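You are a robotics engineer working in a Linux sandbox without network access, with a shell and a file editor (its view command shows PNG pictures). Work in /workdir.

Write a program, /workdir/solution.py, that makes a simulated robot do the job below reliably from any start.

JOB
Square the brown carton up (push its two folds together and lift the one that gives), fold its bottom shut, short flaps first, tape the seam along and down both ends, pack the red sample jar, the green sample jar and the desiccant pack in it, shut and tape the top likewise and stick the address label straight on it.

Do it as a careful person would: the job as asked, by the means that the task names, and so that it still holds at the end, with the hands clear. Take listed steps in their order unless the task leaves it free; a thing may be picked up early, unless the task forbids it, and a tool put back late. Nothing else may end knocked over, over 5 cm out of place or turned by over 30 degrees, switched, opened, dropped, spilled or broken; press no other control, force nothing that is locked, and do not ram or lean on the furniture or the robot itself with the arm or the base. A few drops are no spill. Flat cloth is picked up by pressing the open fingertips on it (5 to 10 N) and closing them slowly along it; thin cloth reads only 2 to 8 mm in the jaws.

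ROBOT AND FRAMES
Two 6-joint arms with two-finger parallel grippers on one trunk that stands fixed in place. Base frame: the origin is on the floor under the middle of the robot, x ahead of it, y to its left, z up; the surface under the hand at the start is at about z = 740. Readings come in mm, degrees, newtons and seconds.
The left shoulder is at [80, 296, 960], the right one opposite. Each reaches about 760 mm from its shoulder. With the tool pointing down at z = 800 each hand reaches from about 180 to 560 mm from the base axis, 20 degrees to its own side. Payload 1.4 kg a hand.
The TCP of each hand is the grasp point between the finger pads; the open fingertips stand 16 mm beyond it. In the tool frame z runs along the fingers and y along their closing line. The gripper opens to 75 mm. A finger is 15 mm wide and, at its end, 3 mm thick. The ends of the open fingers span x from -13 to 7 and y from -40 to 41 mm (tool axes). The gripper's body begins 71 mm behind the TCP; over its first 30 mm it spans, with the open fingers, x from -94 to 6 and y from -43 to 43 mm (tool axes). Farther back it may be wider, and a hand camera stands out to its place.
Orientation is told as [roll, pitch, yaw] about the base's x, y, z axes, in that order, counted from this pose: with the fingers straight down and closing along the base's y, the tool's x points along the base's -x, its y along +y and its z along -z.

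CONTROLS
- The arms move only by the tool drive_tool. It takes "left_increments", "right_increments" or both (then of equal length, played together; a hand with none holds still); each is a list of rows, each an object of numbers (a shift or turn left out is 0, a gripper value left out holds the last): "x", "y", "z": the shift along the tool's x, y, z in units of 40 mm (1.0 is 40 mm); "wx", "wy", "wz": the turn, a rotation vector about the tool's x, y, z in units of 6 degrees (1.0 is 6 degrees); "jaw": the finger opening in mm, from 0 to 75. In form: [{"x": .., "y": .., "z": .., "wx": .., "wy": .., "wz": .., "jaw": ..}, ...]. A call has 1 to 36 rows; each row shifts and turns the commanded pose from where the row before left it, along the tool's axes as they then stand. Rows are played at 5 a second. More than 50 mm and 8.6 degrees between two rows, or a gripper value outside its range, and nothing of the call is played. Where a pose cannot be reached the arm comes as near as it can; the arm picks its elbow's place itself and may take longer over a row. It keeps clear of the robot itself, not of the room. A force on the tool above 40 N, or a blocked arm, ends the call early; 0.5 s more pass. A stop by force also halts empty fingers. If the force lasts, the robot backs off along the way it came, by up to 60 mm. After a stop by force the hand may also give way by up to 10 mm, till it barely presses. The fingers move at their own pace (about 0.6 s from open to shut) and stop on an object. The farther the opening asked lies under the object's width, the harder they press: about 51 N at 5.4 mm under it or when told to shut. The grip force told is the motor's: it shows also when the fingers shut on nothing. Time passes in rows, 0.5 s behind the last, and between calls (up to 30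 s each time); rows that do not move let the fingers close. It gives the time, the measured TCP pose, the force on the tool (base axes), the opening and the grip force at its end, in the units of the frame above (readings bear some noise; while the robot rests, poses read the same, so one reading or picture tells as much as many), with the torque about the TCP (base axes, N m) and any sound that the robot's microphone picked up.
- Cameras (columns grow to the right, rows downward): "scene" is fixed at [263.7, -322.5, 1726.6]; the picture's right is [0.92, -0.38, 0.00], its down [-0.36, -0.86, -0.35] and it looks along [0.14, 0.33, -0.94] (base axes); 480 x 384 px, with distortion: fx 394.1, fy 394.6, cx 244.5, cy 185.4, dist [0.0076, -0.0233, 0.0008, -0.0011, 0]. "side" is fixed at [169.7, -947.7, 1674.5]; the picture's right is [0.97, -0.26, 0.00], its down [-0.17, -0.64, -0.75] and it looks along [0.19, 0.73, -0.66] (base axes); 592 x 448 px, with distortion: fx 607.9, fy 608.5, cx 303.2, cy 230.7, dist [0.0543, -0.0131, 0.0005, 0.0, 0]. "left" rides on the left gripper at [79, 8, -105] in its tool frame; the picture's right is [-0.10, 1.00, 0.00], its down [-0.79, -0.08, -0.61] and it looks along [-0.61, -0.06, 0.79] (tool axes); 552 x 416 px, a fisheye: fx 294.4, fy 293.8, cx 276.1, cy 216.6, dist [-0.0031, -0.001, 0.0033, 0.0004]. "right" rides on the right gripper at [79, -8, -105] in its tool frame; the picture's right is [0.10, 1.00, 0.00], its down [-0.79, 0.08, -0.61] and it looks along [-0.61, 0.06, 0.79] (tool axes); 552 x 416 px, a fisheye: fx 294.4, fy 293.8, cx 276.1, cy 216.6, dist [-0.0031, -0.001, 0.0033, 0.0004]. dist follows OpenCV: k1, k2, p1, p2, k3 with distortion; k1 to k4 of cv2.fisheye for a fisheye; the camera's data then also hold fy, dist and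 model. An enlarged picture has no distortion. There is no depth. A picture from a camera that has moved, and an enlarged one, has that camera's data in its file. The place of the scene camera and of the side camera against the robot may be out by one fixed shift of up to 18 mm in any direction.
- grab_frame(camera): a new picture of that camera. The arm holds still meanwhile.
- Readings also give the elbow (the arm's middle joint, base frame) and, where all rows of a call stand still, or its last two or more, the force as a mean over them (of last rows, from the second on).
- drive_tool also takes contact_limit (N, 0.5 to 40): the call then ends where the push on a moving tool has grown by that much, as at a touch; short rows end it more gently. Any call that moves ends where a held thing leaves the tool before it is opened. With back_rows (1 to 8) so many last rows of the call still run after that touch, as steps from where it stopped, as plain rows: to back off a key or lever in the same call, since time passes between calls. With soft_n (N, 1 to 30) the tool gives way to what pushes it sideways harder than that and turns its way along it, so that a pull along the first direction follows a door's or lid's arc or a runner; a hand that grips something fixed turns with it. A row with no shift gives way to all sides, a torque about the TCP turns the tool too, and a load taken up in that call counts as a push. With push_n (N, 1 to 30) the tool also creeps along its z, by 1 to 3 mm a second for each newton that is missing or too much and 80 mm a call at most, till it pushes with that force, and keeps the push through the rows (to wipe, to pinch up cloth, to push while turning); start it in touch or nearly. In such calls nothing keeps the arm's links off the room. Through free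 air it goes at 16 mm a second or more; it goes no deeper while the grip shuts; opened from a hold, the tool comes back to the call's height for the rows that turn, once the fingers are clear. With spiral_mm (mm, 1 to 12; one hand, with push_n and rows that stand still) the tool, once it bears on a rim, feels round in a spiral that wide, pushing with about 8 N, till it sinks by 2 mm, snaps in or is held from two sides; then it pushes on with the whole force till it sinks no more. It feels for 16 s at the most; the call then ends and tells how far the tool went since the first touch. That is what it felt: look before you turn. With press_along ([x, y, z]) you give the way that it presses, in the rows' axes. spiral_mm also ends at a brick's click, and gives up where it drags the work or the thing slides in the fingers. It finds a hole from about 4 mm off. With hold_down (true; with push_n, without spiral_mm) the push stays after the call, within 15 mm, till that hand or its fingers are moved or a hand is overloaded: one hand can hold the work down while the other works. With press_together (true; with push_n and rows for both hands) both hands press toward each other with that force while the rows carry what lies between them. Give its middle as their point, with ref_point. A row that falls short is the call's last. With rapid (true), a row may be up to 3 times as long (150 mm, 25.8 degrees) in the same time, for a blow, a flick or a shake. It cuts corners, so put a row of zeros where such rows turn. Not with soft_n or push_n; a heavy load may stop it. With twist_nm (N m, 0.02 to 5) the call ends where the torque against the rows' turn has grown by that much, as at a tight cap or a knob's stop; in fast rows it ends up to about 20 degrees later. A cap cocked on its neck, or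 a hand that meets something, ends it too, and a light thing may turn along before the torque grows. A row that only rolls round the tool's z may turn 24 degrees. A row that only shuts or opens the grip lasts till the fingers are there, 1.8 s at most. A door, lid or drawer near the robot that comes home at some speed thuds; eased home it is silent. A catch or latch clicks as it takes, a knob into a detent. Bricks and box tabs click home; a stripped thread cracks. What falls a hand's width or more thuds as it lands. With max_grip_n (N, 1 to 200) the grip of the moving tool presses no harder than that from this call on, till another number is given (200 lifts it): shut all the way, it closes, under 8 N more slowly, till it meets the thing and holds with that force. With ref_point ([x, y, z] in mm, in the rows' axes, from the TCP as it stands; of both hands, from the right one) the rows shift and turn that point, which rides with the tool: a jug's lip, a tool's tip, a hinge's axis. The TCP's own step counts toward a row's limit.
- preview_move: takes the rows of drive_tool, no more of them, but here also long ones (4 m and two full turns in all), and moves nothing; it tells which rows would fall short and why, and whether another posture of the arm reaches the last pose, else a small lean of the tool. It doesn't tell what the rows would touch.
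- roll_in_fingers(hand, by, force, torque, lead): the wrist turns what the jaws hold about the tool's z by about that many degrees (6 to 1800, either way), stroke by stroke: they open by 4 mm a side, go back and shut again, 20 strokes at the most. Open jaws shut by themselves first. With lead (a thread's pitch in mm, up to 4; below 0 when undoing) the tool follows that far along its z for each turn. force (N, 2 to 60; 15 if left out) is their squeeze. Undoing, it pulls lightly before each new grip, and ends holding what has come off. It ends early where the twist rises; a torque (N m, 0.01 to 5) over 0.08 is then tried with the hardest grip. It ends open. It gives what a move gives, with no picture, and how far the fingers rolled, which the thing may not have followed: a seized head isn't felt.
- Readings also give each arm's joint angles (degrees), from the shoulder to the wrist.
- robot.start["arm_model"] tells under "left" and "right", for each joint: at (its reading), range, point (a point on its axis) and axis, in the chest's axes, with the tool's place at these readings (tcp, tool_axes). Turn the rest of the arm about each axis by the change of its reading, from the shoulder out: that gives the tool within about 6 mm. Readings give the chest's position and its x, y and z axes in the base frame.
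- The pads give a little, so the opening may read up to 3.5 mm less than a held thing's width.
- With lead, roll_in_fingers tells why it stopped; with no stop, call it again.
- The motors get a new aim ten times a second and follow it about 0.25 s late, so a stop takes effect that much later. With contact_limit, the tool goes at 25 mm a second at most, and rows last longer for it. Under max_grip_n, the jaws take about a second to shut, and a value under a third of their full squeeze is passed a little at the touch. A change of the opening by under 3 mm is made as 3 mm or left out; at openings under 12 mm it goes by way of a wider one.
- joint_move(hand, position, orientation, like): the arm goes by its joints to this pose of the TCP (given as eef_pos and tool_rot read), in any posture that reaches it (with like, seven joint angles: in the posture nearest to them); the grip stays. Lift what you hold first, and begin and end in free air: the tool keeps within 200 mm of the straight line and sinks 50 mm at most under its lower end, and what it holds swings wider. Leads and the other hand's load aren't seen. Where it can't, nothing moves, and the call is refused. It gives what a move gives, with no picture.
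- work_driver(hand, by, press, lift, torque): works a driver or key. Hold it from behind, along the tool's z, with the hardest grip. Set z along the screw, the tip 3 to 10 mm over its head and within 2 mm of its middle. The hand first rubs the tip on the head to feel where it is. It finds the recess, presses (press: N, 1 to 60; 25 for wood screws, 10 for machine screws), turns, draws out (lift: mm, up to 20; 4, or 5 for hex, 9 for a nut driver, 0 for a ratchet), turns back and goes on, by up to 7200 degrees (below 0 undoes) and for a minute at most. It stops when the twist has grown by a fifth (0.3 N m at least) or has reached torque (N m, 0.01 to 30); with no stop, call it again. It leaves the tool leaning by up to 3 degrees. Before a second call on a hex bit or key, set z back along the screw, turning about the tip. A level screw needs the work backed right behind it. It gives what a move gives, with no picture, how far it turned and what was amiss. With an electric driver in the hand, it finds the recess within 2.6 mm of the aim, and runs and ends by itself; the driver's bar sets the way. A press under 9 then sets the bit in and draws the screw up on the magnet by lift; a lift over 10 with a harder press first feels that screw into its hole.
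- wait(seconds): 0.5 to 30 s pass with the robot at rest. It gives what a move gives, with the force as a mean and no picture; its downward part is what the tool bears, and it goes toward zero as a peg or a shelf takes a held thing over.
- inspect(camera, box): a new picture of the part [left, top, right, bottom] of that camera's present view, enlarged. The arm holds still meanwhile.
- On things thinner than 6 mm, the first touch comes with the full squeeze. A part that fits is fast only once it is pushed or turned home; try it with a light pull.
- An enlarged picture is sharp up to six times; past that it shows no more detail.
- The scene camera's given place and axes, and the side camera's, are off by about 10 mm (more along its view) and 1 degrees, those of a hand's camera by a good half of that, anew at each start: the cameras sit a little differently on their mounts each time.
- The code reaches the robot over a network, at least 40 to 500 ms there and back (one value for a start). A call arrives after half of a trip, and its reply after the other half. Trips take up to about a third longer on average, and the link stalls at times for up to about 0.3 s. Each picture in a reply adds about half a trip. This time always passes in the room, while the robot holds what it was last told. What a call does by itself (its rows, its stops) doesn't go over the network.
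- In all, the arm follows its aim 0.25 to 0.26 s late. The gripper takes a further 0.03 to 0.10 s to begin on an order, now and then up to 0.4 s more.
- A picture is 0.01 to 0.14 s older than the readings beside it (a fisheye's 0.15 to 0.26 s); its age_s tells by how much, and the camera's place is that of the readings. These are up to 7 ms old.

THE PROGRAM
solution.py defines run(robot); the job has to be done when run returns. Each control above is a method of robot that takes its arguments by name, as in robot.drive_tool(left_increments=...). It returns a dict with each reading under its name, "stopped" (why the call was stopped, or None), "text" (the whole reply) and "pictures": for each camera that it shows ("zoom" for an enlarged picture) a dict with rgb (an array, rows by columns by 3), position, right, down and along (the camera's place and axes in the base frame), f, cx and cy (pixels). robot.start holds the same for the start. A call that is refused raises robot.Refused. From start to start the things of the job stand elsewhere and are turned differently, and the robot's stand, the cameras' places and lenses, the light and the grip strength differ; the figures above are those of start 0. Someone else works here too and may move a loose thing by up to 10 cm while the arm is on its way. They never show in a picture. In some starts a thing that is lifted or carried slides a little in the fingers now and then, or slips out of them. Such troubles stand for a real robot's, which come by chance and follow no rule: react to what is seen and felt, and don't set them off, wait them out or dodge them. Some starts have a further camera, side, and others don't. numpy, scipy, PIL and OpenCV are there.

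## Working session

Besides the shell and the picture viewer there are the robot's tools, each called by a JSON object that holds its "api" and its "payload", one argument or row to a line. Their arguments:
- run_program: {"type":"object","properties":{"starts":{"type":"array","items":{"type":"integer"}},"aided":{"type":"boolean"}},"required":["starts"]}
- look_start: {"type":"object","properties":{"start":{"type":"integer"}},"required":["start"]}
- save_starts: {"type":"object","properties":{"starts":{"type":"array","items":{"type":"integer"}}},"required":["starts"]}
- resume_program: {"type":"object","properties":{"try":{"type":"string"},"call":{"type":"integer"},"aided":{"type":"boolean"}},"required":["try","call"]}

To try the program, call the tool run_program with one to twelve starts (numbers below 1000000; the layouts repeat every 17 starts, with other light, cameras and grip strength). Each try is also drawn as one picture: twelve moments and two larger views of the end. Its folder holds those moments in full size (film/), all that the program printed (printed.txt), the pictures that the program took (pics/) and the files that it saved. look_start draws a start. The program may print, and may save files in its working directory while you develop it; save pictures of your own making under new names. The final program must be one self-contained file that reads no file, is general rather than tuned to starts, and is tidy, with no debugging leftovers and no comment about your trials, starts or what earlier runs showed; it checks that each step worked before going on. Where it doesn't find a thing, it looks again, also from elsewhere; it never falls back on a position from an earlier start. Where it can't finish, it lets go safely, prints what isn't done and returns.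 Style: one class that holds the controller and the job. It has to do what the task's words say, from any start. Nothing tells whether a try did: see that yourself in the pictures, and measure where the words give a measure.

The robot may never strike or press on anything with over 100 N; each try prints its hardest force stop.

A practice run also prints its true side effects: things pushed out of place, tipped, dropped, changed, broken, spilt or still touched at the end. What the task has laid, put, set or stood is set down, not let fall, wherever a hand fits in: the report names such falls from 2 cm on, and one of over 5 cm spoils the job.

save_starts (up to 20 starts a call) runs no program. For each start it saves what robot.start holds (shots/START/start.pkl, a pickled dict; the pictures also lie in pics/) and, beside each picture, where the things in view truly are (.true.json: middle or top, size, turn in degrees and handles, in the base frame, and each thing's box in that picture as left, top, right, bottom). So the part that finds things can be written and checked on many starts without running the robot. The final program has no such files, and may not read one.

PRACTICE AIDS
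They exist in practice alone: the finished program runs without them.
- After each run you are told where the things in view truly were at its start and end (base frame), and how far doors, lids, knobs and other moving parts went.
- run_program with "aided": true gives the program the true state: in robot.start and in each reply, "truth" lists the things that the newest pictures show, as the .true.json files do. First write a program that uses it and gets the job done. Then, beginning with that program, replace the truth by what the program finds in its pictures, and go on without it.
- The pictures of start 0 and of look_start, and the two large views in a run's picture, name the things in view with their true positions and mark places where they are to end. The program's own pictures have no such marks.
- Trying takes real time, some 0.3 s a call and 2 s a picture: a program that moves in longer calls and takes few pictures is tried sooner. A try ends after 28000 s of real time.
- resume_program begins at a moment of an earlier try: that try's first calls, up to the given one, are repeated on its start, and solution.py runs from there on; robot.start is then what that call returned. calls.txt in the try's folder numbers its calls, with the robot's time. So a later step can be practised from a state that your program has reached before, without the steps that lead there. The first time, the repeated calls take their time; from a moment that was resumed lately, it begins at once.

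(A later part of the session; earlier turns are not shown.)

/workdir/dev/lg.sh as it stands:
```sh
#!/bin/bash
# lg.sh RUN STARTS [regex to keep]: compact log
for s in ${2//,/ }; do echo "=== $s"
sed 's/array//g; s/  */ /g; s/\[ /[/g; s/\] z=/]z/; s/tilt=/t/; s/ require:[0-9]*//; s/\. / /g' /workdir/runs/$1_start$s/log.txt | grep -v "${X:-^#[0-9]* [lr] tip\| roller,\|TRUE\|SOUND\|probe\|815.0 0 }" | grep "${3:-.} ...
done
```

{"api": "run_program", "payload": {
  "starts": [17,18,19,20,21,22,24,27,29],
  "aided": true
}}

```text
start 17: the program ran to its end; ended at 1326 s after 578 calls; force stops 0; side effects: none; picture: runs/093_start17/film.png
truly, at the start (base frame, mm): brown carton middle [412.0, -70.0, 742.0], turned -90.0 degrees; red sample jar middle [300.0, 237.0, 760.0], turned 121.0 degrees; brown carton inside top [367.0, -70.0, 823.0], turned -90.0 degrees; green sample jar middle [424.0, 189.0, 760.0], turned -6.0 degrees; desiccant pack middle [430.0, 304.0, 752.0], turned -174.0 degrees; address label middle [527.0, 190.0, 815.0], turned -90.0 degrees; brown carton left bottom flap middle [325.0, -35.0, 748.0], turned to 0.0 degrees (shut 90.0, open 0.0); brown carton front bottom flap middle [321.0, -70.0, 742.0], turned to 0.0 degrees (shut 90.0, open 0.0); brown carton left wall middle [412.0, -35.0, 748.0], turned to 2.0 degrees (shut 90.0, open 0.0); brown carton back bottom flap middle [321.0, -230.0, 751.0], turned to 0.0 degrees (shut 90.0, open 0.0); brown carton back wall middle [412.0, -230.0, 751.0], turned to 178.0 degrees (shut 90.0, open 0.0); brown carton left top flap middle [499.0, -35.0, 748.0], turned to 0.0 degrees (shut 90.0, open 0.0); brown carton front top flap middle [503.0, -70.0, 742.0], turned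 to 0.0 degrees (shut 90.0, open 0.0); brown carton back top flap middle [503.0, -230.0, 751.0], turned to 0.0 degrees (shut 90.0, open 0.0); label feeder middle [553.0, 190.0, 777.0], turned -90.0 degrees; blue tape gun middle [436.0, -486.0, 769.0], turned 10.0 degrees
truly, at the end (base frame, mm): brown carton middle [471.0, -169.0, 792.0], turned 155.0 degrees; red sample jar middle [591.0, -115.0, 767.0], turned -23.0 degrees; brown carton inside top [505.0, -95.0, 748.0], turned 155.0 degrees; green sample jar middle [510.0, -94.0, 763.0], turned -149.0 degrees; desiccant pack middle [445.0, -64.0, 759.0], turned -26.0 degrees; address label middle [527.0, 190.0, 815.0], turned -90.0 degrees; label feeder middle [553.0, 190.0, 777.0], turned -90.0 degrees; brown carton right top flap middle [436.0, -62.0, 839.0], turned to 89.9 degrees (shut 90.0, open 0.0); brown carton front top flap middle [488.0, -132.0, 843.0], turned to 90.2 degrees (shut 90.0, open 0.0); brown carton right wall middle [399.0, -45.0, 792.0], turned to 89.8 degrees (shut 90.0, open 0.0); brown carton back top flap middle [522.0, -57.0, 843.0], turned to 90.2 degrees (shut 90.0, open 0.0); brown carton back wall middle [539.0, -20.0, 792.0], turned to 90.2 degrees (shut 90.0, open 0.0)
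truly, parts that move: brown carton left bottom flap turns from 90 (shut) to 0 (open) degrees: 0 at the start, 0 to 138.9 on the way, 89.7 at the end; brown carton front bottom flap turns from 90 (shut) to 0 (open) degrees: 0 at the start, -1.9 to 90.3 on the way, 90 at the end; brown carton left wall turns from 90 (shut) to 0 (open) degrees: 2 at the start, 2 to 101.9 on the way, 89.8 at the end; brown carton back bottom flap turns from 90 (shut) to 0 (open) degrees: 0 at the start, -2.1 to 90.3 on the way, 90 at the end; brown carton back wall turns from 90 (shut) to 0 (open) degrees: 178 at the start, 78.1 to 178 on the way, 90.2 at the end; brown carton left top flap turns from 90 (shut) to 0 (open) degrees: 0 at the start, 0 to 128.9 on the way, 89.9 at the end; brown carton front top flap turns from 90 (shut) to 0 (open) degrees: 0 at the start, -1.5 to 90.3 on the way, 90.2 at the end; brown carton back top flap turns from 90 (shut) to 0 (open) degrees: 0 at the start, -0.1 to 90.3 on the way, 90.2 at the end

start 18: the program ran to its end; ended at 510 s after 221 calls; force stops 0; side effects: none; picture: runs/093_start18/film.png
truly, at the start (base frame, mm): brown carton middle [518.0, -119.0, 742.0], turned -89.0 degrees; red sample jar middle [323.0, -84.0, 760.0], turned 158.0 degrees; brown carton inside top [473.0, -120.0, 823.0], turned -89.0 degrees; green sample jar middle [394.0, 214.0, 760.0], turned -178.0 degrees; desiccant pack middle [395.0, 102.0, 752.0], turned -1.0 degrees; address label middle [571.0, 132.0, 815.0], turned -79.0 degrees; brown carton left bottom flap middle [430.0, -85.0, 748.0], turned to 0.0 degrees (shut 90.0, open 0.0); brown carton front bottom flap middle [426.0, -120.0, 742.0], turned to 0.0 degrees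 (shut 90.0, open 0.0); label feeder middle [597.0, 137.0, 777.0], turned -79.0 degrees; brown carton back bottom flap middle [428.0, -280.0, 751.0], turned to 0.0 degrees (shut 90.0, open 0.0); brown carton left wall middle [517.0, -84.0, 748.0], turned to 2.0 degrees (shut 90.0, open 0.0); brown carton right bottom flap middle [432.0, -315.0, 745.0], turned to -0.0 degrees (shut 90.0, open 0.0); brown carton back wall middle [519.0, -279.0, 751.0], turned to 178.0 degrees (shut 90.0, open 0.0); brown carton right wall middle [520.0, -314.0, 745.0], turned to 2.0 degrees (shut 90.0, open 0.0); brown carton left top flap middle [605.0, -83.0, 748.0], turned to 0.0 degrees (shut 90.0, open 0.0); brown carton front top flap middle [609.0, -118.0, 742.0], turned to 0.0 degrees (shut 90.0, open 0.0)
truly, at the end (base frame, mm): brown carton middle [548.0, -101.0, 742.0], turned -128.0 degrees; red sample jar middle [309.0, 178.0, 760.0], turned 158.0 degrees; brown carton inside top [512.0, -73.0, 823.0], turned -128.0 degrees; green sample jar middle [394.0, 214.0, 760.0], turned -178.0 degrees; desiccant pack middle [492.0, 270.0, 752.0], turned 57.0 degrees; address label middle [571.0, 132.0, 815.0], turned -79.0 degrees; brown carton back bottom flap middle [472.0, -50.0, 905.0], turned to 0.6 degrees (shut 90.0, open 0.0); brown carton back wall middle [544.0, -106.0, 905.0], turned to 92.4 degrees (shut 90.0, open 0.0); brown carton right bottom flap middle [452.0, -129.0, 825.0], turned to 73.4 degrees (shut 90.0, open 0.0); brown carton back top flap middle [616.0, -162.0, 905.0], turned to 1.0 degrees (shut 90.0, open 0.0); brown carton right wall middle [474.0, -195.0, 824.0], turned to 87.6 degrees (shut 90.0, open 0.0); brown carton left bottom flap middle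 [548.0, -7.0, 822.0], turned to 75.7 degrees (shut 90.0, open 0.0); brown carton left wall middle [617.0, -11.0, 824.0], turned to 87.6 degrees (shut 90.0, open 0.0); brown carton right top flap middle [543.0, -249.0, 823.0], turned to -0.0 degrees (shut 90.0, open 0.0); brown carton front bottom flap middle [476.0, -44.0, 742.0], turned to 0.7 degrees (shut 90.0, open 0.0); brown carton left top flap middle [686.0, -65.0, 824.0], turned to 1.2 degrees (shut 90.0, open 0.0)
truly, parts that move: brown carton left bottom flap turns from 90 (shut) to 0 (open) degrees: 0 at the start, 0 to 139.2 on the way, 75.7 at the end; brown carton front bottom flap turns from 90 (shut) to 0 (open) degrees: 0 at the start, -3.6 to 0.7 on the way, 0.7 at the end; brown carton back bottom flap turns from 90 (shut) to 0 (open) degrees: 0 at the start, -25.4 to 35.4 on the way, 0.6 at the end; brown carton left wall turns from 90 (shut) to 0 (open) degrees: 2 at the start, 2 to 97.8 on the way, 87.6 at the end; brown carton right bottom flap turns from 90 (shut) to 0 (open) degrees: -0 at the start, -0 to 137.7 on the way, 73.4 at the end; brown carton back wall turns from 90 (shut) to 0 (open) degrees: 178 at the start, 82.2 to 178 on the way, 92.4 at the end; brown carton right wall turns from 90 (shut) to 0 (open) degrees: 2 at the start, 2 to 97.8 on the way, 87.6 at the end; brown carton left top flap turns from 90 (shut) to 0 (open) degrees: 0 at the start, 0 to 2.3 on the way, 1.2 at the end

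start 19: the program ran to its end; ended at 331 s after 181 calls; force stops 0; side effects: none; picture: runs/093_start19/film.png
truly, at the start (base frame, mm): brown carton middle [500.0, -211.0, 742.0], turned -73.0 degrees; red sample jar middle [569.0, 140.0, 760.0], turned 179.0 degrees; brown carton inside top [458.0, -224.0, 823.0], turned -73.0 degrees; green sample jar middle [451.0, 72.0, 760.0], turned 68.0 degrees; desiccant pack middle [564.0, 8.0, 752.0], turned 129.0 degrees; address label middle [703.0, 62.0, 815.0], turned -123.0 degrees; brown carton left bottom flap middle [407.0, -203.0, 748.0], turned to 0.0 degrees (shut 90.0, open 0.0); brown carton front bottom flap middle [413.0, -238.0, 742.0], turned to 0.0 degrees (shut 90.0, open 0.0); brown carton left wall middle [490.0, -178.0, 748.0], turned to 2.0 degrees (shut 90.0, open 0.0); brown carton back bottom flap middle [459.0, -391.0, 751.0], turned to 0.0 degrees (shut 90.0, open 0.0); brown carton left top flap middle [574.0, -153.0, 748.0], turned to 0.0 degrees (shut 90.0, open 0.0); brown carton front top flap middle [588.0, -185.0, 742.0], turned to 0.0 degrees (shut 90.0, open 0.0); brown carton back wall middle [547.0, -365.0, 751.0], turned to 178.0 degrees (shut 90.0, open 0.0); brown carton right bottom flap middle [473.0, -423.0, 745.0], turned to -0.0 degrees (shut 90.0, open 0.0); brown carton right wall middle [557.0, -398.0, 745.0], turned to 2.0 degrees (shut 90.0, open 0.0); brown carton back top flap middle [634.0, -338.0, 751.0], turned to 0.0 degrees (shut 90.0, open 0.0)
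truly, at the end (base frame, mm): brown carton middle [507.0, -47.0, 742.0], turned -112.0 degrees; red sample jar middle [569.0, 140.0, 760.0], turned 179.0 degrees; brown carton inside top [466.0, -30.0, 823.0], turned -112.0 degrees; green sample jar middle [411.0, 154.0, 760.0], turned 69.0 degrees; desiccant pack middle [508.0, 230.0, 752.0], turned -122.0 degrees; address label middle [703.0, 62.0, 815.0], turned -123.0 degrees; brown carton left bottom flap middle [447.0, 35.0, 794.0], turned to 0.0 degrees (shut 90.0, open 0.0); brown carton back bottom flap middle [375.0, -129.0, 844.0], turned to 0.0 degrees (shut 90.0, open 0.0); brown carton left wall middle [528.0, 2.0, 794.0], turned to 38.0 degrees (shut 90.0, open 0.0); brown carton back wall middle [460.0, -164.0, 844.0], turned to 142.0 degrees (shut 90.0, open 0.0); brown carton front bottom flap middle [423.0, -12.0, 742.0], turned to 0.1 degrees (shut 90.0, open 0.0); brown carton right bottom flap middle [359.0, -180.0, 791.0], turned to 0.0 degrees (shut 90.0, open 0.0)
truly, parts that move: brown carton left bottom flap turns from 90 (shut) to 0 (open) degrees: 0 at the start, 0 to 0 on the way, 0 at the end; brown carton front bottom flap turns from 90 (shut) to 0 (open) degrees: 0 at the start, 0 to 0.1 on the way, 0.1 at the end; brown carton left wall turns from 90 (shut) to 0 (open) degrees: 2 at the start, 2 to 102.6 on the way, 38 at the end; brown carton back bottom flap turns from 90 (shut) to 0 (open) degrees: 0 at the start, 0 to 0 on the way, 0 at the end; brown carton left top flap turns from 90 (shut) to 0 (open) degrees: 0 at the start, 0 to 0.2 on the way, 0.2 at the end; brown carton front top flap turns from 90 (shut) to 0 (open) degrees: 0 at the start, 0 to 0.2 on the way,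 0.2 at the end; brown carton back wall turns from 90 (shut) to 0 (open) degrees: 178 at the start, 77.4 to 178 on the way, 142 at the end; brown carton right bottom flap turns from 90 (shut) to 0 (open) degrees: -0 at the start, -0 to -0 on the way, 0 at the end

start 20: the program ran to its end; ended at 1294 s after 539 calls; force stops 0; side effects: none; picture: runs/093_start20/film.png
truly, at the start (base frame, mm): red sample jar middle [260.0, 90.0, 760.0], turned 144.0 degrees; brown carton inside top [435.0, -118.0, 823.0], turned -131.0 degrees; green sample jar middle [371.0, 293.0, 760.0], turned -78.0 degrees; desiccant pack middle [374.0, 79.0, 752.0], turned 29.0 degrees; address label middle [514.0, 126.0, 815.0], turned -112.0 degrees; brown carton front bottom flap middle [399.0, -88.0, 742.0], turned to 0.0 degrees (shut 90.0, open 0.0); brown carton back bottom flap middle [295.0, -209.0, 751.0], turned to 0.0 degrees (shut 90.0, open 0.0); brown carton left bottom flap middle [425.0, -63.0, 748.0], turned to 0.0 degrees (shut 90.0, open 0.0); brown carton right bottom flap middle [275.0, -238.0, 745.0], turned to -0.0 degrees (shut 90.0, open 0.0); brown carton back wall middle [364.0, -268.0, 751.0], turned to 178.0 degrees (shut 90.0, open 0.0); brown carton left wall middle [491.0, -120.0, 748.0], turned to 2.0 degrees (shut 90.0, open 0.0); brown carton right wall middle [341.0, -295.0, 745.0], turned to 2.0 degrees (shut 90.0, open 0.0); label feeder middle [538.0, 116.0, 777.0], turned -112.0 degrees; brown carton front top flap middle [538.0, -206.0, 742.0], turned to 0.0 degrees (shut 90.0, open 0.0); brown carton back top flap middle [434.0, -328.0, 751.0], turned to 0.0 degrees (shut 90.0, open 0.0); brown carton left top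 flap middle [558.0, -177.0, 748.0], turned to 0.0 degrees (shut 90.0, open 0.0)
truly, at the end (base frame, mm): brown carton middle [404.0, -204.0, 792.0], turned 146.0 degrees; red sample jar middle [511.0, -161.0, 767.0], turned 29.0 degrees; brown carton inside top [450.0, -137.0, 748.0], turned 146.0 degrees; green sample jar middle [465.0, -135.0, 763.0], turned -136.0 degrees; desiccant pack middle [401.0, -97.0, 759.0], turned 142.0 degrees; address label middle [426.0, -166.0, 845.0], turned -125.0 degrees; label feeder middle [538.0, 116.0, 777.0], turned -112.0 degrees; brown carton front top flap middle [427.0, -171.0, 843.0], turned to 90.2 degrees (shut 90.0, open 0.0); brown carton right top flap middle [387.0, -93.0, 839.0], turned to 89.9 degrees (shut 90.0, open 0.0); brown carton back top flap middle [473.0, -102.0, 843.0], turned to 90.0 degrees (shut 90.0, open 0.0)
truly, parts that move: brown carton front bottom flap turns from 90 (shut) to 0 (open) degrees: 0 at the start, -2.4 to 90.3 on the way, 90 at the end; brown carton back bottom flap turns from 90 (shut) to 0 (open) degrees: 0 at the start, -1.6 to 90.3 on the way, 90 at the end; brown carton left bottom flap turns from 90 (shut) to 0 (open) degrees: 0 at the start, 0 to 138.5 on the way, 89.7 at the end; brown carton right bottom flap turns from 90 (shut) to 0 (open) degrees: -0 at the start, -0 to 137.3 on the way, 89.7 at the end; brown carton back wall turns from 90 (shut) to 0 (open) degrees: 178 at the start, 76 to 178 on the way, 90.5 at the end; brown carton left wall turns from 90 (shut) to 0 (open) degrees: 2 at the start, 2 to 104 on the way, 89.5 at the end; brown carton right wall turns from 90 (shut) to 0 (open) degrees: 2 at the start, 2 to 104 on the way, 89.5 at the end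; brown carton front top flap turns from 90 (shut) to 0 (open) degrees: 0 at the start, -2.5 to 90.3 on the way, 90.2 at the end

start 21: the program ran to its end; ended at 1129 s after 499 calls; force stops 0; side effects: none; picture: runs/093_start21/film.png
truly, at the start (base frame, mm): brown carton middle [522.0, -91.0, 742.0], turned -94.0 degrees; red sample jar middle [494.0, 137.0, 760.0], turned -35.0 degrees; brown carton inside top [477.0, -88.0, 823.0], turned -94.0 degrees; green sample jar middle [410.0, 79.0, 760.0], turned 158.0 degrees; desiccant pack middle [395.0, 160.0, 752.0], turned 4.0 degrees; address label middle [614.0, 110.0, 815.0], turned -76.0 degrees; brown carton back bottom flap middle [419.0, -244.0, 751.0], turned to 0.0 degrees (shut 90.0, open 0.0); brown carton front bottom flap middle [431.0, -85.0, 742.0], turned to 0.0 degrees (shut 90.0, open 0.0); brown carton left bottom flap middle [437.0, -50.0, 748.0], turned to 0.0 degrees (shut 90.0, open 0.0); brown carton right bottom flap middle [421.0, -279.0, 745.0], turned to -0.0 degrees (shut 90.0, open 0.0); brown carton back wall middle [510.0, -251.0, 751.0], turned to 178.0 degrees (shut 90.0, open 0.0); brown carton left wall middle [524.0, -56.0, 748.0], turned to 2.0 degrees (shut 90.0, open 0.0); brown carton right wall middle [508.0, -286.0, 745.0], turned to 2.0 degrees (shut 90.0, open 0.0); label feeder middle [639.0, 117.0, 777.0], turned -76.0 degrees; brown carton back top flap middle [601.0, -257.0, 751.0], turned to 0.0 degrees (shut 90.0, open 0.0); brown carton front top flap middle [613.0, -98.0, 742.0], turned to 0.0 degrees (shut 90.0, open 0.0)
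truly, at the end (base frame, mm): brown carton middle [413.0, -267.0, 792.0], turned 146.0 degrees; red sample jar middle [520.0, -240.0, 767.0], turned -101.0 degrees; brown carton inside top [459.0, -200.0, 748.0], turned 146.0 degrees; green sample jar middle [476.0, -206.0, 765.0], turned 82.0 degrees; desiccant pack middle [403.0, -163.0, 759.0], turned 142.0 degrees; address label middle [443.0, -225.0, 845.0], turned -121.0 degrees; brown carton right top flap middle [396.0, -157.0, 839.0], turned to 89.9 degrees (shut 90.0, open 0.0); brown carton front top flap middle [436.0, -234.0, 843.0], turned to 90.2 degrees (shut 90.0, open 0.0); label feeder middle [639.0, 116.0, 777.0], turned -76.0 degrees; brown carton back top flap middle [482.0, -165.0, 843.0], turned to 90.1 degrees (shut 90.0, open 0.0); brown carton right wall middle [363.0, -134.0, 792.0], turned to 89.7 degrees (shut 90.0, open 0.0)
truly, parts that move: brown carton back bottom flap turns from 90 (shut) to 0 (open) degrees: 0 at the start, -2 to 90.3 on the way, 90 at the end; brown carton front bottom flap turns from 90 (shut) to 0 (open) degrees: 0 at the start, -2.4 to 90.3 on the way, 90 at the end; brown carton left bottom flap turns from 90 (shut) to 0 (open) degrees: 0 at the start, 0 to 139 on the way, 89.7 at the end; brown carton right bottom flap turns from 90 (shut) to 0 (open) degrees: -0 at the start, -0 to 137.6 on the way, 89.7 at the end; brown carton back wall turns from 90 (shut) to 0 (open) degrees: 178 at the start, 79.3 to 178 on the way, 90.3 at the end; brown carton left wall turns from 90 (shut) to 0 (open) degrees: 2 at the start, 2 to 100.7 on the way, 89.7 at the end; brown carton right wall turns from 90 (shut) to 0 (open) degrees: 2 at the start, 2 to 100.7 on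 the way, 89.7 at the end; brown carton back top flap turns from 90 (shut) to 0 (open) degrees: 0 at the start, 0 to 90.3 on the way, 90.1 at the end

start 22: the program ran to its end; ended at 1385 s after 549 calls; force stops 0; side effects: none; picture: runs/093_start22/film.png
truly, at the start (base frame, mm): red sample jar middle [456.0, 249.0, 760.0], turned 157.0 degrees; brown carton inside top [417.0, -120.0, 823.0], turned -90.0 degrees; green sample jar middle [355.0, 51.0, 760.0], turned -69.0 degrees; desiccant pack middle [314.0, 248.0, 752.0], turned 79.0 degrees; address label middle [577.0, 140.0, 815.0], turned -90.0 degrees; brown carton left bottom flap middle [375.0, -85.0, 748.0], turned to 0.0 degrees (shut 90.0, open 0.0); brown carton front bottom flap middle [371.0, -120.0, 742.0], turned to 0.0 degrees (shut 90.0, open 0.0); brown carton left wall middle [462.0, -85.0, 748.0], turned to 2.0 degrees (shut 90.0, open 0.0); brown carton back bottom flap middle [371.0, -280.0, 751.0], turned to 0.0 degrees (shut 90.0, open 0.0); brown carton right bottom flap middle [374.0, -315.0, 745.0], turned to -0.0 degrees (shut 90.0, open 0.0); brown carton back wall middle [462.0, -280.0, 751.0], turned to 178.0 degrees (shut 90.0, open 0.0); brown carton left top flap middle [549.0, -85.0, 748.0], turned to 0.0 degrees (shut 90.0, open 0.0); brown carton front top flap middle [553.0, -120.0, 742.0], turned to 0.0 degrees (shut 90.0, open 0.0); brown carton right wall middle [462.0, -315.0, 745.0], turned to 2.0 degrees (shut 90.0, open 0.0); label feeder middle [603.0, 140.0, 777.0], turned -90.0 degrees; brown carton back top flap middle [553.0, -280.0, 751.0], turned to 0.0 degrees (shut 90.0, open 0.0)
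truly, at the end (base frame, mm): brown carton middle [415.0, -211.0, 792.0], turned 146.0 degrees; red sample jar middle [524.0, -176.0, 767.0], turned -117.0 degrees; brown carton inside top [461.0, -143.0, 748.0], turned 146.0 degrees; green sample jar middle [473.0, -144.0, 763.0], turned -111.0 degrees; desiccant pack middle [412.0, -109.0, 759.0], turned 143.0 degrees; address label middle [440.0, -169.0, 845.0], turned -124.0 degrees; label feeder middle [603.0, 140.0, 777.0], turned -90.0 degrees; brown carton front top flap middle [438.0, -177.0, 843.0], turned to 90.1 degrees (shut 90.0, open 0.0); brown carton right top flap middle [397.0, -100.0, 839.0], turned to 89.9 degrees (shut 90.0, open 0.0)
truly, parts that move: brown carton left bottom flap turns from 90 (shut) to 0 (open) degrees: 0 at the start, 0 to 139 on the way, 89.7 at the end; brown carton front bottom flap turns from 90 (shut) to 0 (open) degrees: 0 at the start, -2.4 to 90.3 on the way, 90 at the end; brown carton left wall turns from 90 (shut) to 0 (open) degrees: 2 at the start, 2 to 100.3 on the way, 89.7 at the end; brown carton back bottom flap turns from 90 (shut) to 0 (open) degrees: 0 at the start, -2.1 to 90.3 on the way, 90 at the end; brown carton right bottom flap turns from 90 (shut) to 0 (open) degrees: -0 at the start, -0 to 137.7 on the way, 89.7 at the end; brown carton back wall turns from 90 (shut) to 0 (open) degrees: 178 at the start, 79.7 to 178 on the way, 90.3 at the end; brown carton left top flap turns from 90 (shut) to 0 (open) degrees: 0 at the start, 0 to 128.9 on the way, 89.9 at the end; brown carton front top flap turns from 90 (shut) to 0 (open) degrees: 0 at the start, -1.5 to 90.3 on the way, 90.1 at the end

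start 24: the program ran to its end; ended at 1243 s after 594 calls; force stops 0; side effects: none; picture: runs/093_start24/film.png
truly, at the start (base frame, mm): brown carton middle [423.0, -175.0, 742.0], turned -90.0 degrees; red sample jar middle [315.0, -5.0, 760.0], turned -73.0 degrees; brown carton inside top [378.0, -175.0, 823.0], turned -90.0 degrees; green sample jar middle [386.0, 106.0, 760.0], turned -114.0 degrees; desiccant pack middle [485.0, 42.0, 752.0], turned 97.0 degrees; address label middle [577.0, 40.0, 815.0], turned -90.0 degrees; brown carton left bottom flap middle [335.0, -140.0, 748.0], turned to 0.0 degrees (shut 90.0, open 0.0); brown carton front bottom flap middle [331.0, -175.0, 742.0], turned to 0.0 degrees (shut 90.0, open 0.0); brown carton left wall middle [423.0, -140.0, 748.0], turned to 2.0 degrees (shut 90.0, open 0.0); brown carton back bottom flap middle [331.0, -335.0, 751.0], turned to 0.0 degrees (shut 90.0, open 0.0); brown carton right bottom flap middle [335.0, -370.0, 745.0], turned to -0.0 degrees (shut 90.0, open 0.0); brown carton back wall middle [422.0, -335.0, 751.0], turned to 178.0 degrees (shut 90.0, open 0.0); brown carton left top flap middle [510.0, -140.0, 748.0], turned to 0.0 degrees (shut 90.0, open 0.0); brown carton right wall middle [422.0, -370.0, 745.0], turned to 2.0 degrees (shut 90.0, open 0.0); label feeder middle [603.0, 40.0, 777.0], turned -90.0 degrees; brown carton front top flap middle [514.0, -175.0, 742.0], turned to 0.0 degrees (shut 90.0, open 0.0)
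truly, at the end (base frame, mm): brown carton middle [431.0, -240.0, 792.0], turned 143.0 degrees; red sample jar middle [540.0, -210.0, 767.0], turned -154.0 degrees; brown carton inside top [480.0, -175.0, 748.0], turned 143.0 degrees; green sample jar middle [485.0, -173.0, 768.0], turned -135.0 degrees; desiccant pack middle [429.0, -133.0, 759.0], turned -41.0 degrees; address label middle [577.0, 40.0, 815.0], turned -90.0 degrees; brown carton front top flap middle [455.0, -208.0, 843.0], turned to 90.2 degrees (shut 90.0, open 0.0); brown carton right top flap middle [419.0, -128.0, 839.0], turned to 90.0 degrees (shut 90.0, open 0.0); label feeder middle [603.0, 40.0, 777.0], turned -90.0 degrees
truly, parts that move: brown carton left bottom flap turns from 90 (shut) to 0 (open) degrees: 0 at the start, 0 to 139.8 on the way, 89.7 at the end; brown carton front bottom flap turns from 90 (shut) to 0 (open) degrees: 0 at the start, -2.6 to 90.3 on the way, 90 at the end; brown carton left wall turns from 90 (shut) to 0 (open) degrees: 2 at the start, 2 to 102.6 on the way, 89.5 at the end; brown carton back bottom flap turns from 90 (shut) to 0 (open) degrees: 0 at the start, -2.1 to 90.3 on the way, 90 at the end; brown carton right bottom flap turns from 90 (shut) to 0 (open) degrees: -0 at the start, -0 to 137.7 on the way, 89.7 at the end; brown carton back wall turns from 90 (shut) to 0 (open) degrees: 178 at the start, 77.4 to 178 on the way, 90.5 at the end; brown carton left top flap turns from 90 (shut) to 0 (open) degrees: 0 at the start, 0 to 128.8 on the way, 90 at the end; brown carton right wall turns from 90 (shut) to 0 (open) degrees: 2 at the start, 2 to 102.6 on the way, 89.5 at the end

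start 27: the program ran to its end; ended at 1215 s after 522 calls; force stops 0; side effects: none; picture: runs/093_start27/film.png
truly, at the start (base frame, mm): brown carton middle [344.0, -38.0, 742.0], turned -88.0 degrees; red sample jar middle [287.0, 152.0, 760.0], turned -107.0 degrees; brown carton inside top [299.0, -39.0, 823.0], turned -88.0 degrees; green sample jar middle [457.0, 312.0, 760.0], turned -74.0 degrees; desiccant pack middle [321.0, 253.0, 752.0], turned -69.0 degrees; address label middle [459.0, 185.0, 815.0], turned -97.0 degrees; brown carton left wall middle [343.0, -3.0, 748.0], turned to 2.0 degrees (shut 90.0, open 0.0); brown carton front bottom flap middle [252.0, -41.0, 742.0], turned to 0.0 degrees (shut 90.0, open 0.0); brown carton left bottom flap middle [255.0, -5.0, 748.0], turned to 0.0 degrees (shut 90.0, open 0.0); brown carton back wall middle [348.0, -198.0, 751.0], turned to 178.0 degrees (shut 90.0, open 0.0); brown carton back bottom flap middle [257.0, -200.0, 751.0], turned to 0.0 degrees (shut 90.0, open 0.0); brown carton front top flap middle [435.0, -35.0, 742.0], turned to 0.0 degrees (shut 90.0, open 0.0); brown carton left top flap middle [430.0, 0.0, 748.0], turned to 0.0 degrees (shut 90.0, open 0.0); brown carton back top flap middle [440.0, -195.0, 751.0], turned to 0.0 degrees (shut 90.0, open 0.0); label feeder middle [484.0, 182.0, 777.0], turned -97.0 degrees; blue tape gun middle [471.0, -398.0, 769.0], turned 2.0 degrees
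truly, at the end (base frame, mm): brown carton middle [419.0, -206.0, 792.0], turned 147.0 degrees; red sample jar middle [521.0, -168.0, 767.0], turned 159.0 degrees; brown carton inside top [463.0, -138.0, 748.0], turned 147.0 degrees; green sample jar middle [475.0, -141.0, 763.0], turned -156.0 degrees; desiccant pack middle [413.0, -107.0, 759.0], turned -37.0 degrees; address label middle [445.0, -168.0, 845.0], turned -123.0 degrees; label feeder middle [484.0, 182.0, 777.0], turned -97.0 degrees; brown carton front top flap middle [441.0, -172.0, 843.0], turned to 90.1 degrees (shut 90.0, open 0.0); brown carton right top flap middle [399.0, -96.0, 839.0], turned to 89.8 degrees (shut 90.0, open 0.0)
truly, parts that move: brown carton left wall turns from 90 (shut) to 0 (open) degrees: 2 at the start, 2 to 101.1 on the way, 89.8 at the end; brown carton front bottom flap turns from 90 (shut) to 0 (open) degrees: 0 at the start, -2.9 to 90.3 on the way, 90 at the end; brown carton left bottom flap turns from 90 (shut) to 0 (open) degrees: 0 at the start, 0 to 139.2 on the way, 89.7 at the end; brown carton back wall turns from 90 (shut) to 0 (open) degrees: 178 at the start, 78.9 to 178 on the way, 90.2 at the end; brown carton back bottom flap turns from 90 (shut) to 0 (open) degrees: 0 at the start, -2.2 to 90.3 on the way, 90 at the end; brown carton front top flap turns from 90 (shut) to 0 (open) degrees: 0 at the start, -1.5 to 90.3 on the way, 90.1 at the end; brown carton left top flap turns from 90 (shut) to 0 (open) degrees: 0 at the start, 0 to 128.9 on the way, 89.8 at the end; brown carton back top flap turns from 90 (shut) to 0 (open) degrees: 0 at the start, 0 to 90.3 on the way, 90.1 at the end

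start 29: the program ran to its end; ended at 1352 s after 585 calls; force stops 0; side effects: none; picture: runs/093_start29/film.png
truly, at the start (base frame, mm): brown carton middle [463.0, -155.0, 742.0], turned -7.0 degrees; red sample jar middle [401.0, 271.0, 760.0], turned -14.0 degrees; brown carton inside top [458.0, -200.0, 823.0], turned -7.0 degrees; green sample jar middle [405.0, 54.0, 760.0], turned 136.0 degrees; desiccant pack middle [381.0, 156.0, 752.0], turned -98.0 degrees; address label middle [569.0, 68.0, 815.0], turned -109.0 degrees; brown carton left bottom flap middle [418.0, -238.0, 748.0], turned to 0.0 degrees (shut 90.0, open 0.0); brown carton left wall middle [428.0, -151.0, 748.0], turned to 2.0 degrees (shut 90.0, open 0.0); brown carton front bottom flap middle [453.0, -246.0, 742.0], turned to 0.0 degrees (shut 90.0, open 0.0); brown carton left top flap middle [439.0, -64.0, 748.0], turned to 0.0 degrees (shut 90.0, open 0.0); brown carton front top flap middle [474.0, -65.0, 742.0], turned to 0.0 degrees (shut 90.0, open 0.0); label feeder middle [593.0, 59.0, 777.0], turned -109.0 degrees; brown carton back bottom flap middle [611.0, -265.0, 751.0], turned to 0.0 degrees (shut 90.0, open 0.0); brown carton back wall middle [622.0, -174.0, 751.0], turned to 178.0 degrees (shut 90.0, open 0.0); brown carton back top flap middle [633.0, -83.0, 751.0], turned to 0.0 degrees (shut 90.0, open 0.0); brown carton right bottom flap middle [647.0, -265.0, 745.0], turned to -0.0 degrees (shut 90.0, open 0.0)
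truly, at the end (base frame, mm): brown carton middle [407.0, -211.0, 792.0], turned 146.0 degrees; red sample jar middle [516.0, -181.0, 767.0], turned 43.0 degrees; brown carton inside top [453.0, -144.0, 748.0], turned 146.0 degrees; green sample jar middle [472.0, -149.0, 765.0], turned 153.0 degrees; desiccant pack middle [402.0, -110.0, 759.0], turned -38.0 degrees; address label middle [434.0, -169.0, 845.0], turned -125.0 degrees; brown carton front top flap middle [430.0, -177.0, 843.0], turned to 90.2 degrees (shut 90.0, open 0.0); brown carton right top flap middle [391.0, -100.0, 839.0], turned to 89.9 degrees (shut 90.0, open 0.0); label feeder middle [593.0, 60.0, 777.0], turned -109.0 degrees; brown carton back top flap middle [477.0, -109.0, 843.0], turned to 90.1 degrees (shut 90.0, open 0.0)
truly, parts that move: brown carton left bottom flap turns from 90 (shut) to 0 (open) degrees: 0 at the start, 0 to 139 on the way, 89.7 at the end; brown carton left wall turns from 90 (shut) to 0 (open) degrees: 2 at the start, 2 to 96.5 on the way, 89.8 at the end; brown carton front bottom flap turns from 90 (shut) to 0 (open) degrees: 0 at the start, -3.1 to 90.3 on the way, 90 at the end; brown carton left top flap turns from 90 (shut) to 0 (open) degrees: 0 at the start, 0 to 128.9 on the way, 89.9 at the end; brown carton front top flap turns from 90 (shut) to 0 (open) degrees: 0 at the start, -1.5 to 90.3 on the way, 90.2 at the end; brown carton back bottom flap turns from 90 (shut) to 0 (open) degrees: 0 at the start, -2.2 to 90.3 on the way, 90 at the end; brown carton back wall turns from 90 (shut) to 0 (open) degrees: 178 at the start, 83.5 to 178 on the way, 90.2 at the end; brown carton back top flap turns from 90 (shut) to 0 (open) degrees: 0 at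 the start, 0 to 90.3 on the way, 90.1 at the end
```

```bash
cd /workdir; W=220 bash dev/lg.sh 093 17,18,19,20,21,22,24,27,29 'TROUBLE\|STOP\|SHORT\|CRASH\|halted\|Not done\|packed,'
```

```text
=== 17

#485 SHORT right hand out of reach, approached as far as the arm can: row 7 (row 7: the arm would meet the robot's body; short by 3.0 mm and 0.0 degrees)
#485 TROUBLE a move fell short tape:1502 move:390 play:364 drive:348
#487 STOP stopped in row 2 (left hand): the arm was blocked; the commanded pose is now the measured one
#487 TROUBLE stopped in row 2 (left hand): the arm was blocked; the commanded pose is now the measured one recover:1809 play:364 drive:348
#544 SHORT right hand out of reach, approached as far as the arm can: row 8 (row 8: the arm would meet the robot's body; short by 6.0 mm and 0.0 degrees)
#544 TROUBLE a move fell short tape:1502 move:390 play:364 drive:348
#546 STOP stopped in row 2 (left hand): the arm was blocked; the commanded pose is now the measured one
#546 TROUBLE stopped in row 2 (left hand): the arm was blocked; the commanded pose is now the measured one recover:1809 play:364 drive:348
#562 TROUBLE no posture fits tape:1456 bring:1252 drag:1131 choose:544
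#570 TROUBLE no posture fits tape:1456 bring:1252 drag:1131 choose:544
#577 TROUBLE no posture fits tape:1456 bring:1252 drag:1131 choose:544
halted
=== 18

#158 TROUBLE no free way for the left hand fold_near:1343 bring:1269 approach:556 transit:508
#169 TROUBLE the carton has been moved fold_near:1343 bring:1269 approach:557 glance:845
#180 TROUBLE the carton has been moved fold_near:1343 bring:1269 approach:557 glance:845
#191 TROUBLE the carton has been moved fold_near:1343 bring:1269 approach:557 glance:845
#202 TROUBLE the carton has been moved fold_near:1343 bring:1269 approach:557 glance:845
#211 TROUBLE no free way for the left hand fold_near:1343 bring:1269 approach:556 transit:508
#220 TROUBLE the carton has been moved fold_near:1343 bring:1269 approach:557 glance:845
halted
=== 19

#122 TROUBLE the tube does not get square lock_tube:1186
#124 STOP stopped in row 9 (right hand): the held thing left the tool; the commanded pose is now the measured one
#124 TROUBLE stopped in row 9 (right hand): the held thing left the tool; the commanded pose is now the measured one recover:1809 play:364 drive:348
#146 TROUBLE the left hand cannot reach [441 91 789.] lock_tube:1190 transit:504
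#157 TROUBLE the carton is not seen as expected locate:837 measure:828
#166 TROUBLE the carton is not seen as expected locate:837 measure:828
#173 TROUBLE the carton is not seen as expected locate:837 measure:828
#180 TROUBLE the carton is not seen as expected locate:837 measure:828
halted
=== 20

#53 STOP stopped in row 5 (right hand): the held thing left the tool; the commanded pose is now the measured one
#53 TROUBLE stopped in row 5 (right hand): the held thing left the tool; the commanded pose is now the measured one open_flat:1202 make_room:1095 ready_gun:1452 shift_gun:1426 lay_gun:1406 transit:514 play:364 drive:348
#325 TROUBLE the green has been moved pack:1687 carry:1615 confirm:1591
The carton is packed, taped and labelled.
=== 21

The carton is packed, taped and labelled.
=== 22

The carton is packed, taped and labelled.
=== 24

#549 TROUBLE no posture fits tape:1456 bring:1252 drag:1131 choose:544
#557 TROUBLE no posture fits tape:1456 bring:1252 drag:1131 choose:544
#565 TROUBLE no posture fits tape:1456 bring:1252 drag:1131 choose:544
#572 TROUBLE no posture fits tape:1456 bring:1252 drag:1131 choose:544
#579 TROUBLE no posture fits tape:1456 bring:1252 drag:1131 choose:544
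#586 TROUBLE no posture fits tape:1456 bring:1252 drag:1131 choose:544
#593 TROUBLE no posture fits tape:1456 bring:1252 drag:1131 choose:544
halted
=== 27

The carton is packed, taped and labelled.
=== 29

#101 TROUBLE the green is not in the fingers open_flat:1202 make_room:1097 put_aside:1675 carry:1620
The carton is packed, taped and labelled.
```

```bash
cd /workdir; for s in 17 24; do echo == $s; awk '/^#4[6-9][0-9]|^#5[0-9][0-9]/' runs/093_start$s/log.txt | cut -c1-200 | grep -v " r tip\| l tip" | head -48; done
```

```text
== 17
#470 SOUND heard: rip
#471 SOUND heard: rip
#473 SOUND heard: rip
#474 probe tape:1489 bbf=90 btf=90 fbf=90 ftf=90 lbf=90 ltf=90 rtf=90 rw=90 [ 462.6 -152.4  146.7] z=792 tilt=90?
#475 SOUND heard: rip
#478 SOUND heard: rip, rip, rip, rip
#482 probe tape:1499 bbf=90 btf=90 fbf=90 ftf=90 lbf=90 ltf=90 rtf=90 rw=90 [ 465.6 -154.   146.7] z=792 tilt=90?
#484 probe tape:1501 bbf=90 btf=90 fbf=90 ftf=90 lbf=90 ltf=90 rtf=90 rw=90 [ 465.6 -154.   146.7] z=792 tilt=90?
#485 SHORT right hand out of reach, approached as far as the arm can: row 7 (row 7: the arm would meet the robot's body; short by 3.0 mm and 0.0 degrees)
#485 SOUND heard: snap, rip
#485 TROUBLE a move fell short tape:1502 move:390 play:364 drive:348
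#486 snap bbf=90 btf=90 fbf=90 ftf=90 lbf=90 ltf=90 rtf=90 rw=90 [ 465.6 -154.5  146.7] z=792 tilt=90?
#487 STOP stopped in row 2 (left hand): the arm was blocked; the commanded pose is now the measured one
#487 TROUBLE stopped in row 2 (left hand): the arm was blocked; the commanded pose is now the measured one recover:1809 play:364 drive:348
#488 snap bbf=90 btf=90 fbf=90 ftf=90 lbf=90 ltf=90 rtf=90 rw=90 [ 465.6 -154.5  146.7] z=792 tilt=90?
#491 SOUND heard: snap
#503 seen [ 468 -155  -33   92   90   90   90   90] | btf=90 ftf=90 rtf=90 rw=90 [ 469.6 -156.5  146.7] z=792 tilt=90?
#503 t=1158 -> tape
#514 seen [ 464 -136  -33   92   90   90   90   90] | btf=90 ftf=90 ltf=90 rtf=90 rw=90 [ 463.7 -136.4  146.7] z=792 tilt=90?
#529 SOUND heard: rip
#530 SOUND heard: rip
#532 SOUND heard: rip
#533 probe tape:1489 bbf=90 btf=90 fbf=90 ftf=90 lbf=90 ltf=90 rtf=90 rw=90 [ 468.2 -137.5  145.7] z=792 tilt=90?
#534 SOUND heard: rip
#537 SOUND heard: rip, rip, rip, rip, rip
#541 probe tape:1499 bbf=90 btf=90 fbf=90 ftf=90 lbf=90 ltf=90 rtf=90 rw=90 [ 471.2 -139.5  146.7] z=792 tilt=90?
#543 probe tape:1501 bbf=90 btf=90 fbf=90 ftf=90 lbf=90 ltf=90 rtf=90 rw=90 [ 471.2 -139.5  146.7] z=792 tilt=90?
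#544 SHORT right hand out of reach, approached as far as the arm can: row 8 (row 8: the arm would meet the robot's body; short by 6.0 mm and 0.0 degrees)
#544 SOUND heard: snap, rip
#544 TROUBLE a move fell short tape:1502 move:390 play:364 drive:348
#545 snap bbf=90 btf=90 fbf=90 ftf=90 lbf=90 ltf=90 rtf=90 rw=90 [ 471.7 -140.   146.7] z=792 tilt=90?
#546 STOP stopped in row 2 (left hand): the arm was blocked; the commanded pose is now the measured one
#546 TROUBLE stopped in row 2 (left hand): the arm was blocked; the commanded pose is now the measured one recover:1809 play:364 drive:348
#547 snap bbf=90 btf=90 fbf=90 ftf=90 lbf=90 ltf=90 rtf=90 rw=90 [ 471.2 -140.   145.7] z=792 tilt=90?
#550 SOUND heard: snap
#562 seen [497 -99 -25  92  90  90  90  90] | btf=90 ftf=90 rtf=90 rw=90 [ 496.9 -100.1  154.7] z=792 tilt=90?
#562 t=1314 -> tape
#562 TROUBLE no posture fits tape:1456 bring:1252 drag:1131 choose:544 require:51
#563 snap btf=90 ftf=90 rtf=90 rw=90 [ 496.9 -100.1  154.7] z=792 tilt=90?
#570 seen [497 -99 -25  92  90  90  90  90] | btf=90 ftf=90 rtf=90 rw=90 [ 496.9 -100.1  154.7] z=792 tilt=90?
#570 t=1320 -> tape
#570 TROUBLE no posture fits tape:1456 bring:1252 drag:1131 choose:544 require:51
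#571 snap btf=90 ftf=90 rtf=90 rw=90 [ 496.9 -100.1  154.7] z=792 tilt=90?
#577 seen [497 -99 -25  92  90  90  90  90] | btf=90 ftf=90 rtf=90 rw=90 [ 496.9 -100.1  154.7] z=792 tilt=90?
#577 t=1324 -> tape
#577 TROUBLE no posture fits tape:1456 bring:1252 drag:1131 choose:544 require:51
#578 snap btf=90 ftf=90 rtf=90 rw=90 [ 496.9 -100.1  154.7] z=792 tilt=90?
== 24
#460 SOUND heard: rip
#461 probe tape:1489 bbf=90 btf=90 fbf=90 ftf=90 ltf=90 rbf=90 rtf=90 rw=90 [ 451.3 -154.3  144.8] z=792 tilt=90?
#462 SOUND heard: rip
#465 SOUND heard: rip, rip, rip, rip, rip, snap
#469 probe tape:1499 bbf=90 btf=90 fbf=90 ftf=90 ltf=90 rbf=90 rtf=90 rw=90 [ 458.4 -156.2  144.8] z=792 tilt=90?
#471 probe tape:1501 bbf=90 btf=90 fbf=90 ftf=90 ltf=90 rbf=90 rtf=90 rw=90 [ 458.4 -156.2  144.8] z=792 tilt=90?
#473 probe tape:1503 bbf=90 btf=90 fbf=90 ftf=90 ltf=90 rbf=90 rtf=90 rw=90 [ 458.4 -156.2  144.8] z=792 tilt=90?
#474 SOUND heard: rip
#475 probe tape:1505 bbf=90 btf=90 fbf=90 ftf=90 ltf=90 rbf=90 rtf=90 rw=90 [ 458.4 -156.2  144.8] z=792 tilt=90?
#477 probe tape:1507 bbf=90 btf=90 fbf=90 ftf=90 ltf=90 rbf=90 rtf=90 rw=90 [ 458.4 -156.2  144.8] z=792 tilt=90?
#480 SOUND heard: snap
#489 seen [ 466 -158  -36   90   90   90   90   90] | ftf=90 rtf=90 [ 464.9 -156.6  143.8] z=792 tilt=90?
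#489 t=1073 -> inspect_tape
#495 seen [ 466 -158  -36   91   90   90   90   90] | ftf=90 rtf=90 [ 464.9 -156.6  143.8] z=792 tilt=90?
#495 t=1083 -> tape
#511 SOUND heard: rip
#512 SOUND heard: rip
#514 SOUND heard: rip
#515 probe tape:1489 bbf=90 btf=90 fbf=90 ftf=90 ltf=90 rbf=90 rtf=90 rw=90 [ 466.4 -156.6  142.8] z=792 tilt=90?
#516 SOUND heard: rip
#519 SOUND heard: rip, rip, rip, rip, rip
#523 probe tape:1499 bbf=90 btf=90 fbf=90 ftf=90 ltf=90 rbf=90 rtf=90 rw=90 [ 472.9 -161.5  143.8] z=792 tilt=90?
#525 probe tape:1501 bbf=90 btf=90 fbf=90 ftf=90 ltf=90 rbf=90 rtf=90 rw=90 [ 472.9 -161.5  143.8] z=792 tilt=90?
#527 probe tape:1503 bbf=90 btf=90 fbf=90 ftf=90 ltf=90 rbf=90 rtf=90 rw=90 [ 472.9 -161.5  143.8] z=792 tilt=90?
#528 SOUND heard: snap, rip
#529 probe tape:1505 bbf=90 btf=90 fbf=90 ftf=90 ltf=90 rbf=90 rtf=90 rw=90 [ 474.5 -163.   143.8] z=792 tilt=90?
#531 probe tape:1507 bbf=90 btf=90 fbf=90 ftf=90 ltf=90 rbf=90 rtf=90 rw=90 [ 474.5 -163.   143.8] z=792 tilt=90?
#534 SOUND heard: snap
#543 seen [ 483 -168  -36   90   90   90   90   90] | ftf=90 rtf=90 [ 482.5 -166.9  143.8] z=792 tilt=90?
#543 t=1210 -> inspect_tape
#549 seen [ 484 -169  -36   90   90   90   90   90] | ftf=90 rtf=90 [ 482.5 -166.9  143.8] z=792 tilt=90?
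#549 t=1220 -> tape
#549 TROUBLE no posture fits tape:1456 bring:1252 drag:1131 choose:544 require:51
#550 snap ftf=90 rtf=90 [ 482.5 -166.9  143.8] z=792 tilt=90?
#557 seen [ 484 -169  -36   90   90   90   90   90] | ftf=90 rtf=90 [ 482.5 -166.9  143.8] z=792 tilt=90?
#557 t=1224 -> tape
#557 TROUBLE no posture fits tape:1456 bring:1252 drag:1131 choose:544 require:51
#558 snap ftf=90 rtf=90 [ 482.5 -166.9  143.8] z=792 tilt=90?
#565 seen [ 483 -169  -36   91   90   90   90   90] | ftf=90 rtf=90 [ 482.5 -166.9  143.8] z=792 tilt=90?
#565 t=1229 -> tape
#565 TROUBLE no posture fits tape:1456 bring:1252 drag:1131 choose:544 require:51
#566 snap ftf=90 rtf=90 [ 482.5 -166.9  143.8] z=792 tilt=90?
#572 seen [ 483 -168  -36   91   90   90   90   90] | ftf=90 rtf=90 [ 482.5 -166.9  143.8] z=792 tilt=90?
#572 t=1232 -> tape
#572 TROUBLE no posture fits tape:1456 bring:1252 drag:1131 choose:544 require:51
#573 snap ftf=90 rtf=90 [ 482.5 -166.9  143.8] z=792 tilt=90?
#579 seen [ 484 -168  -36   91   90   90   90   90] | ftf=90 rtf=90 [ 482.5 -166.9  143.8] z=792 tilt=90?
#579 t=1236 -> tape
```

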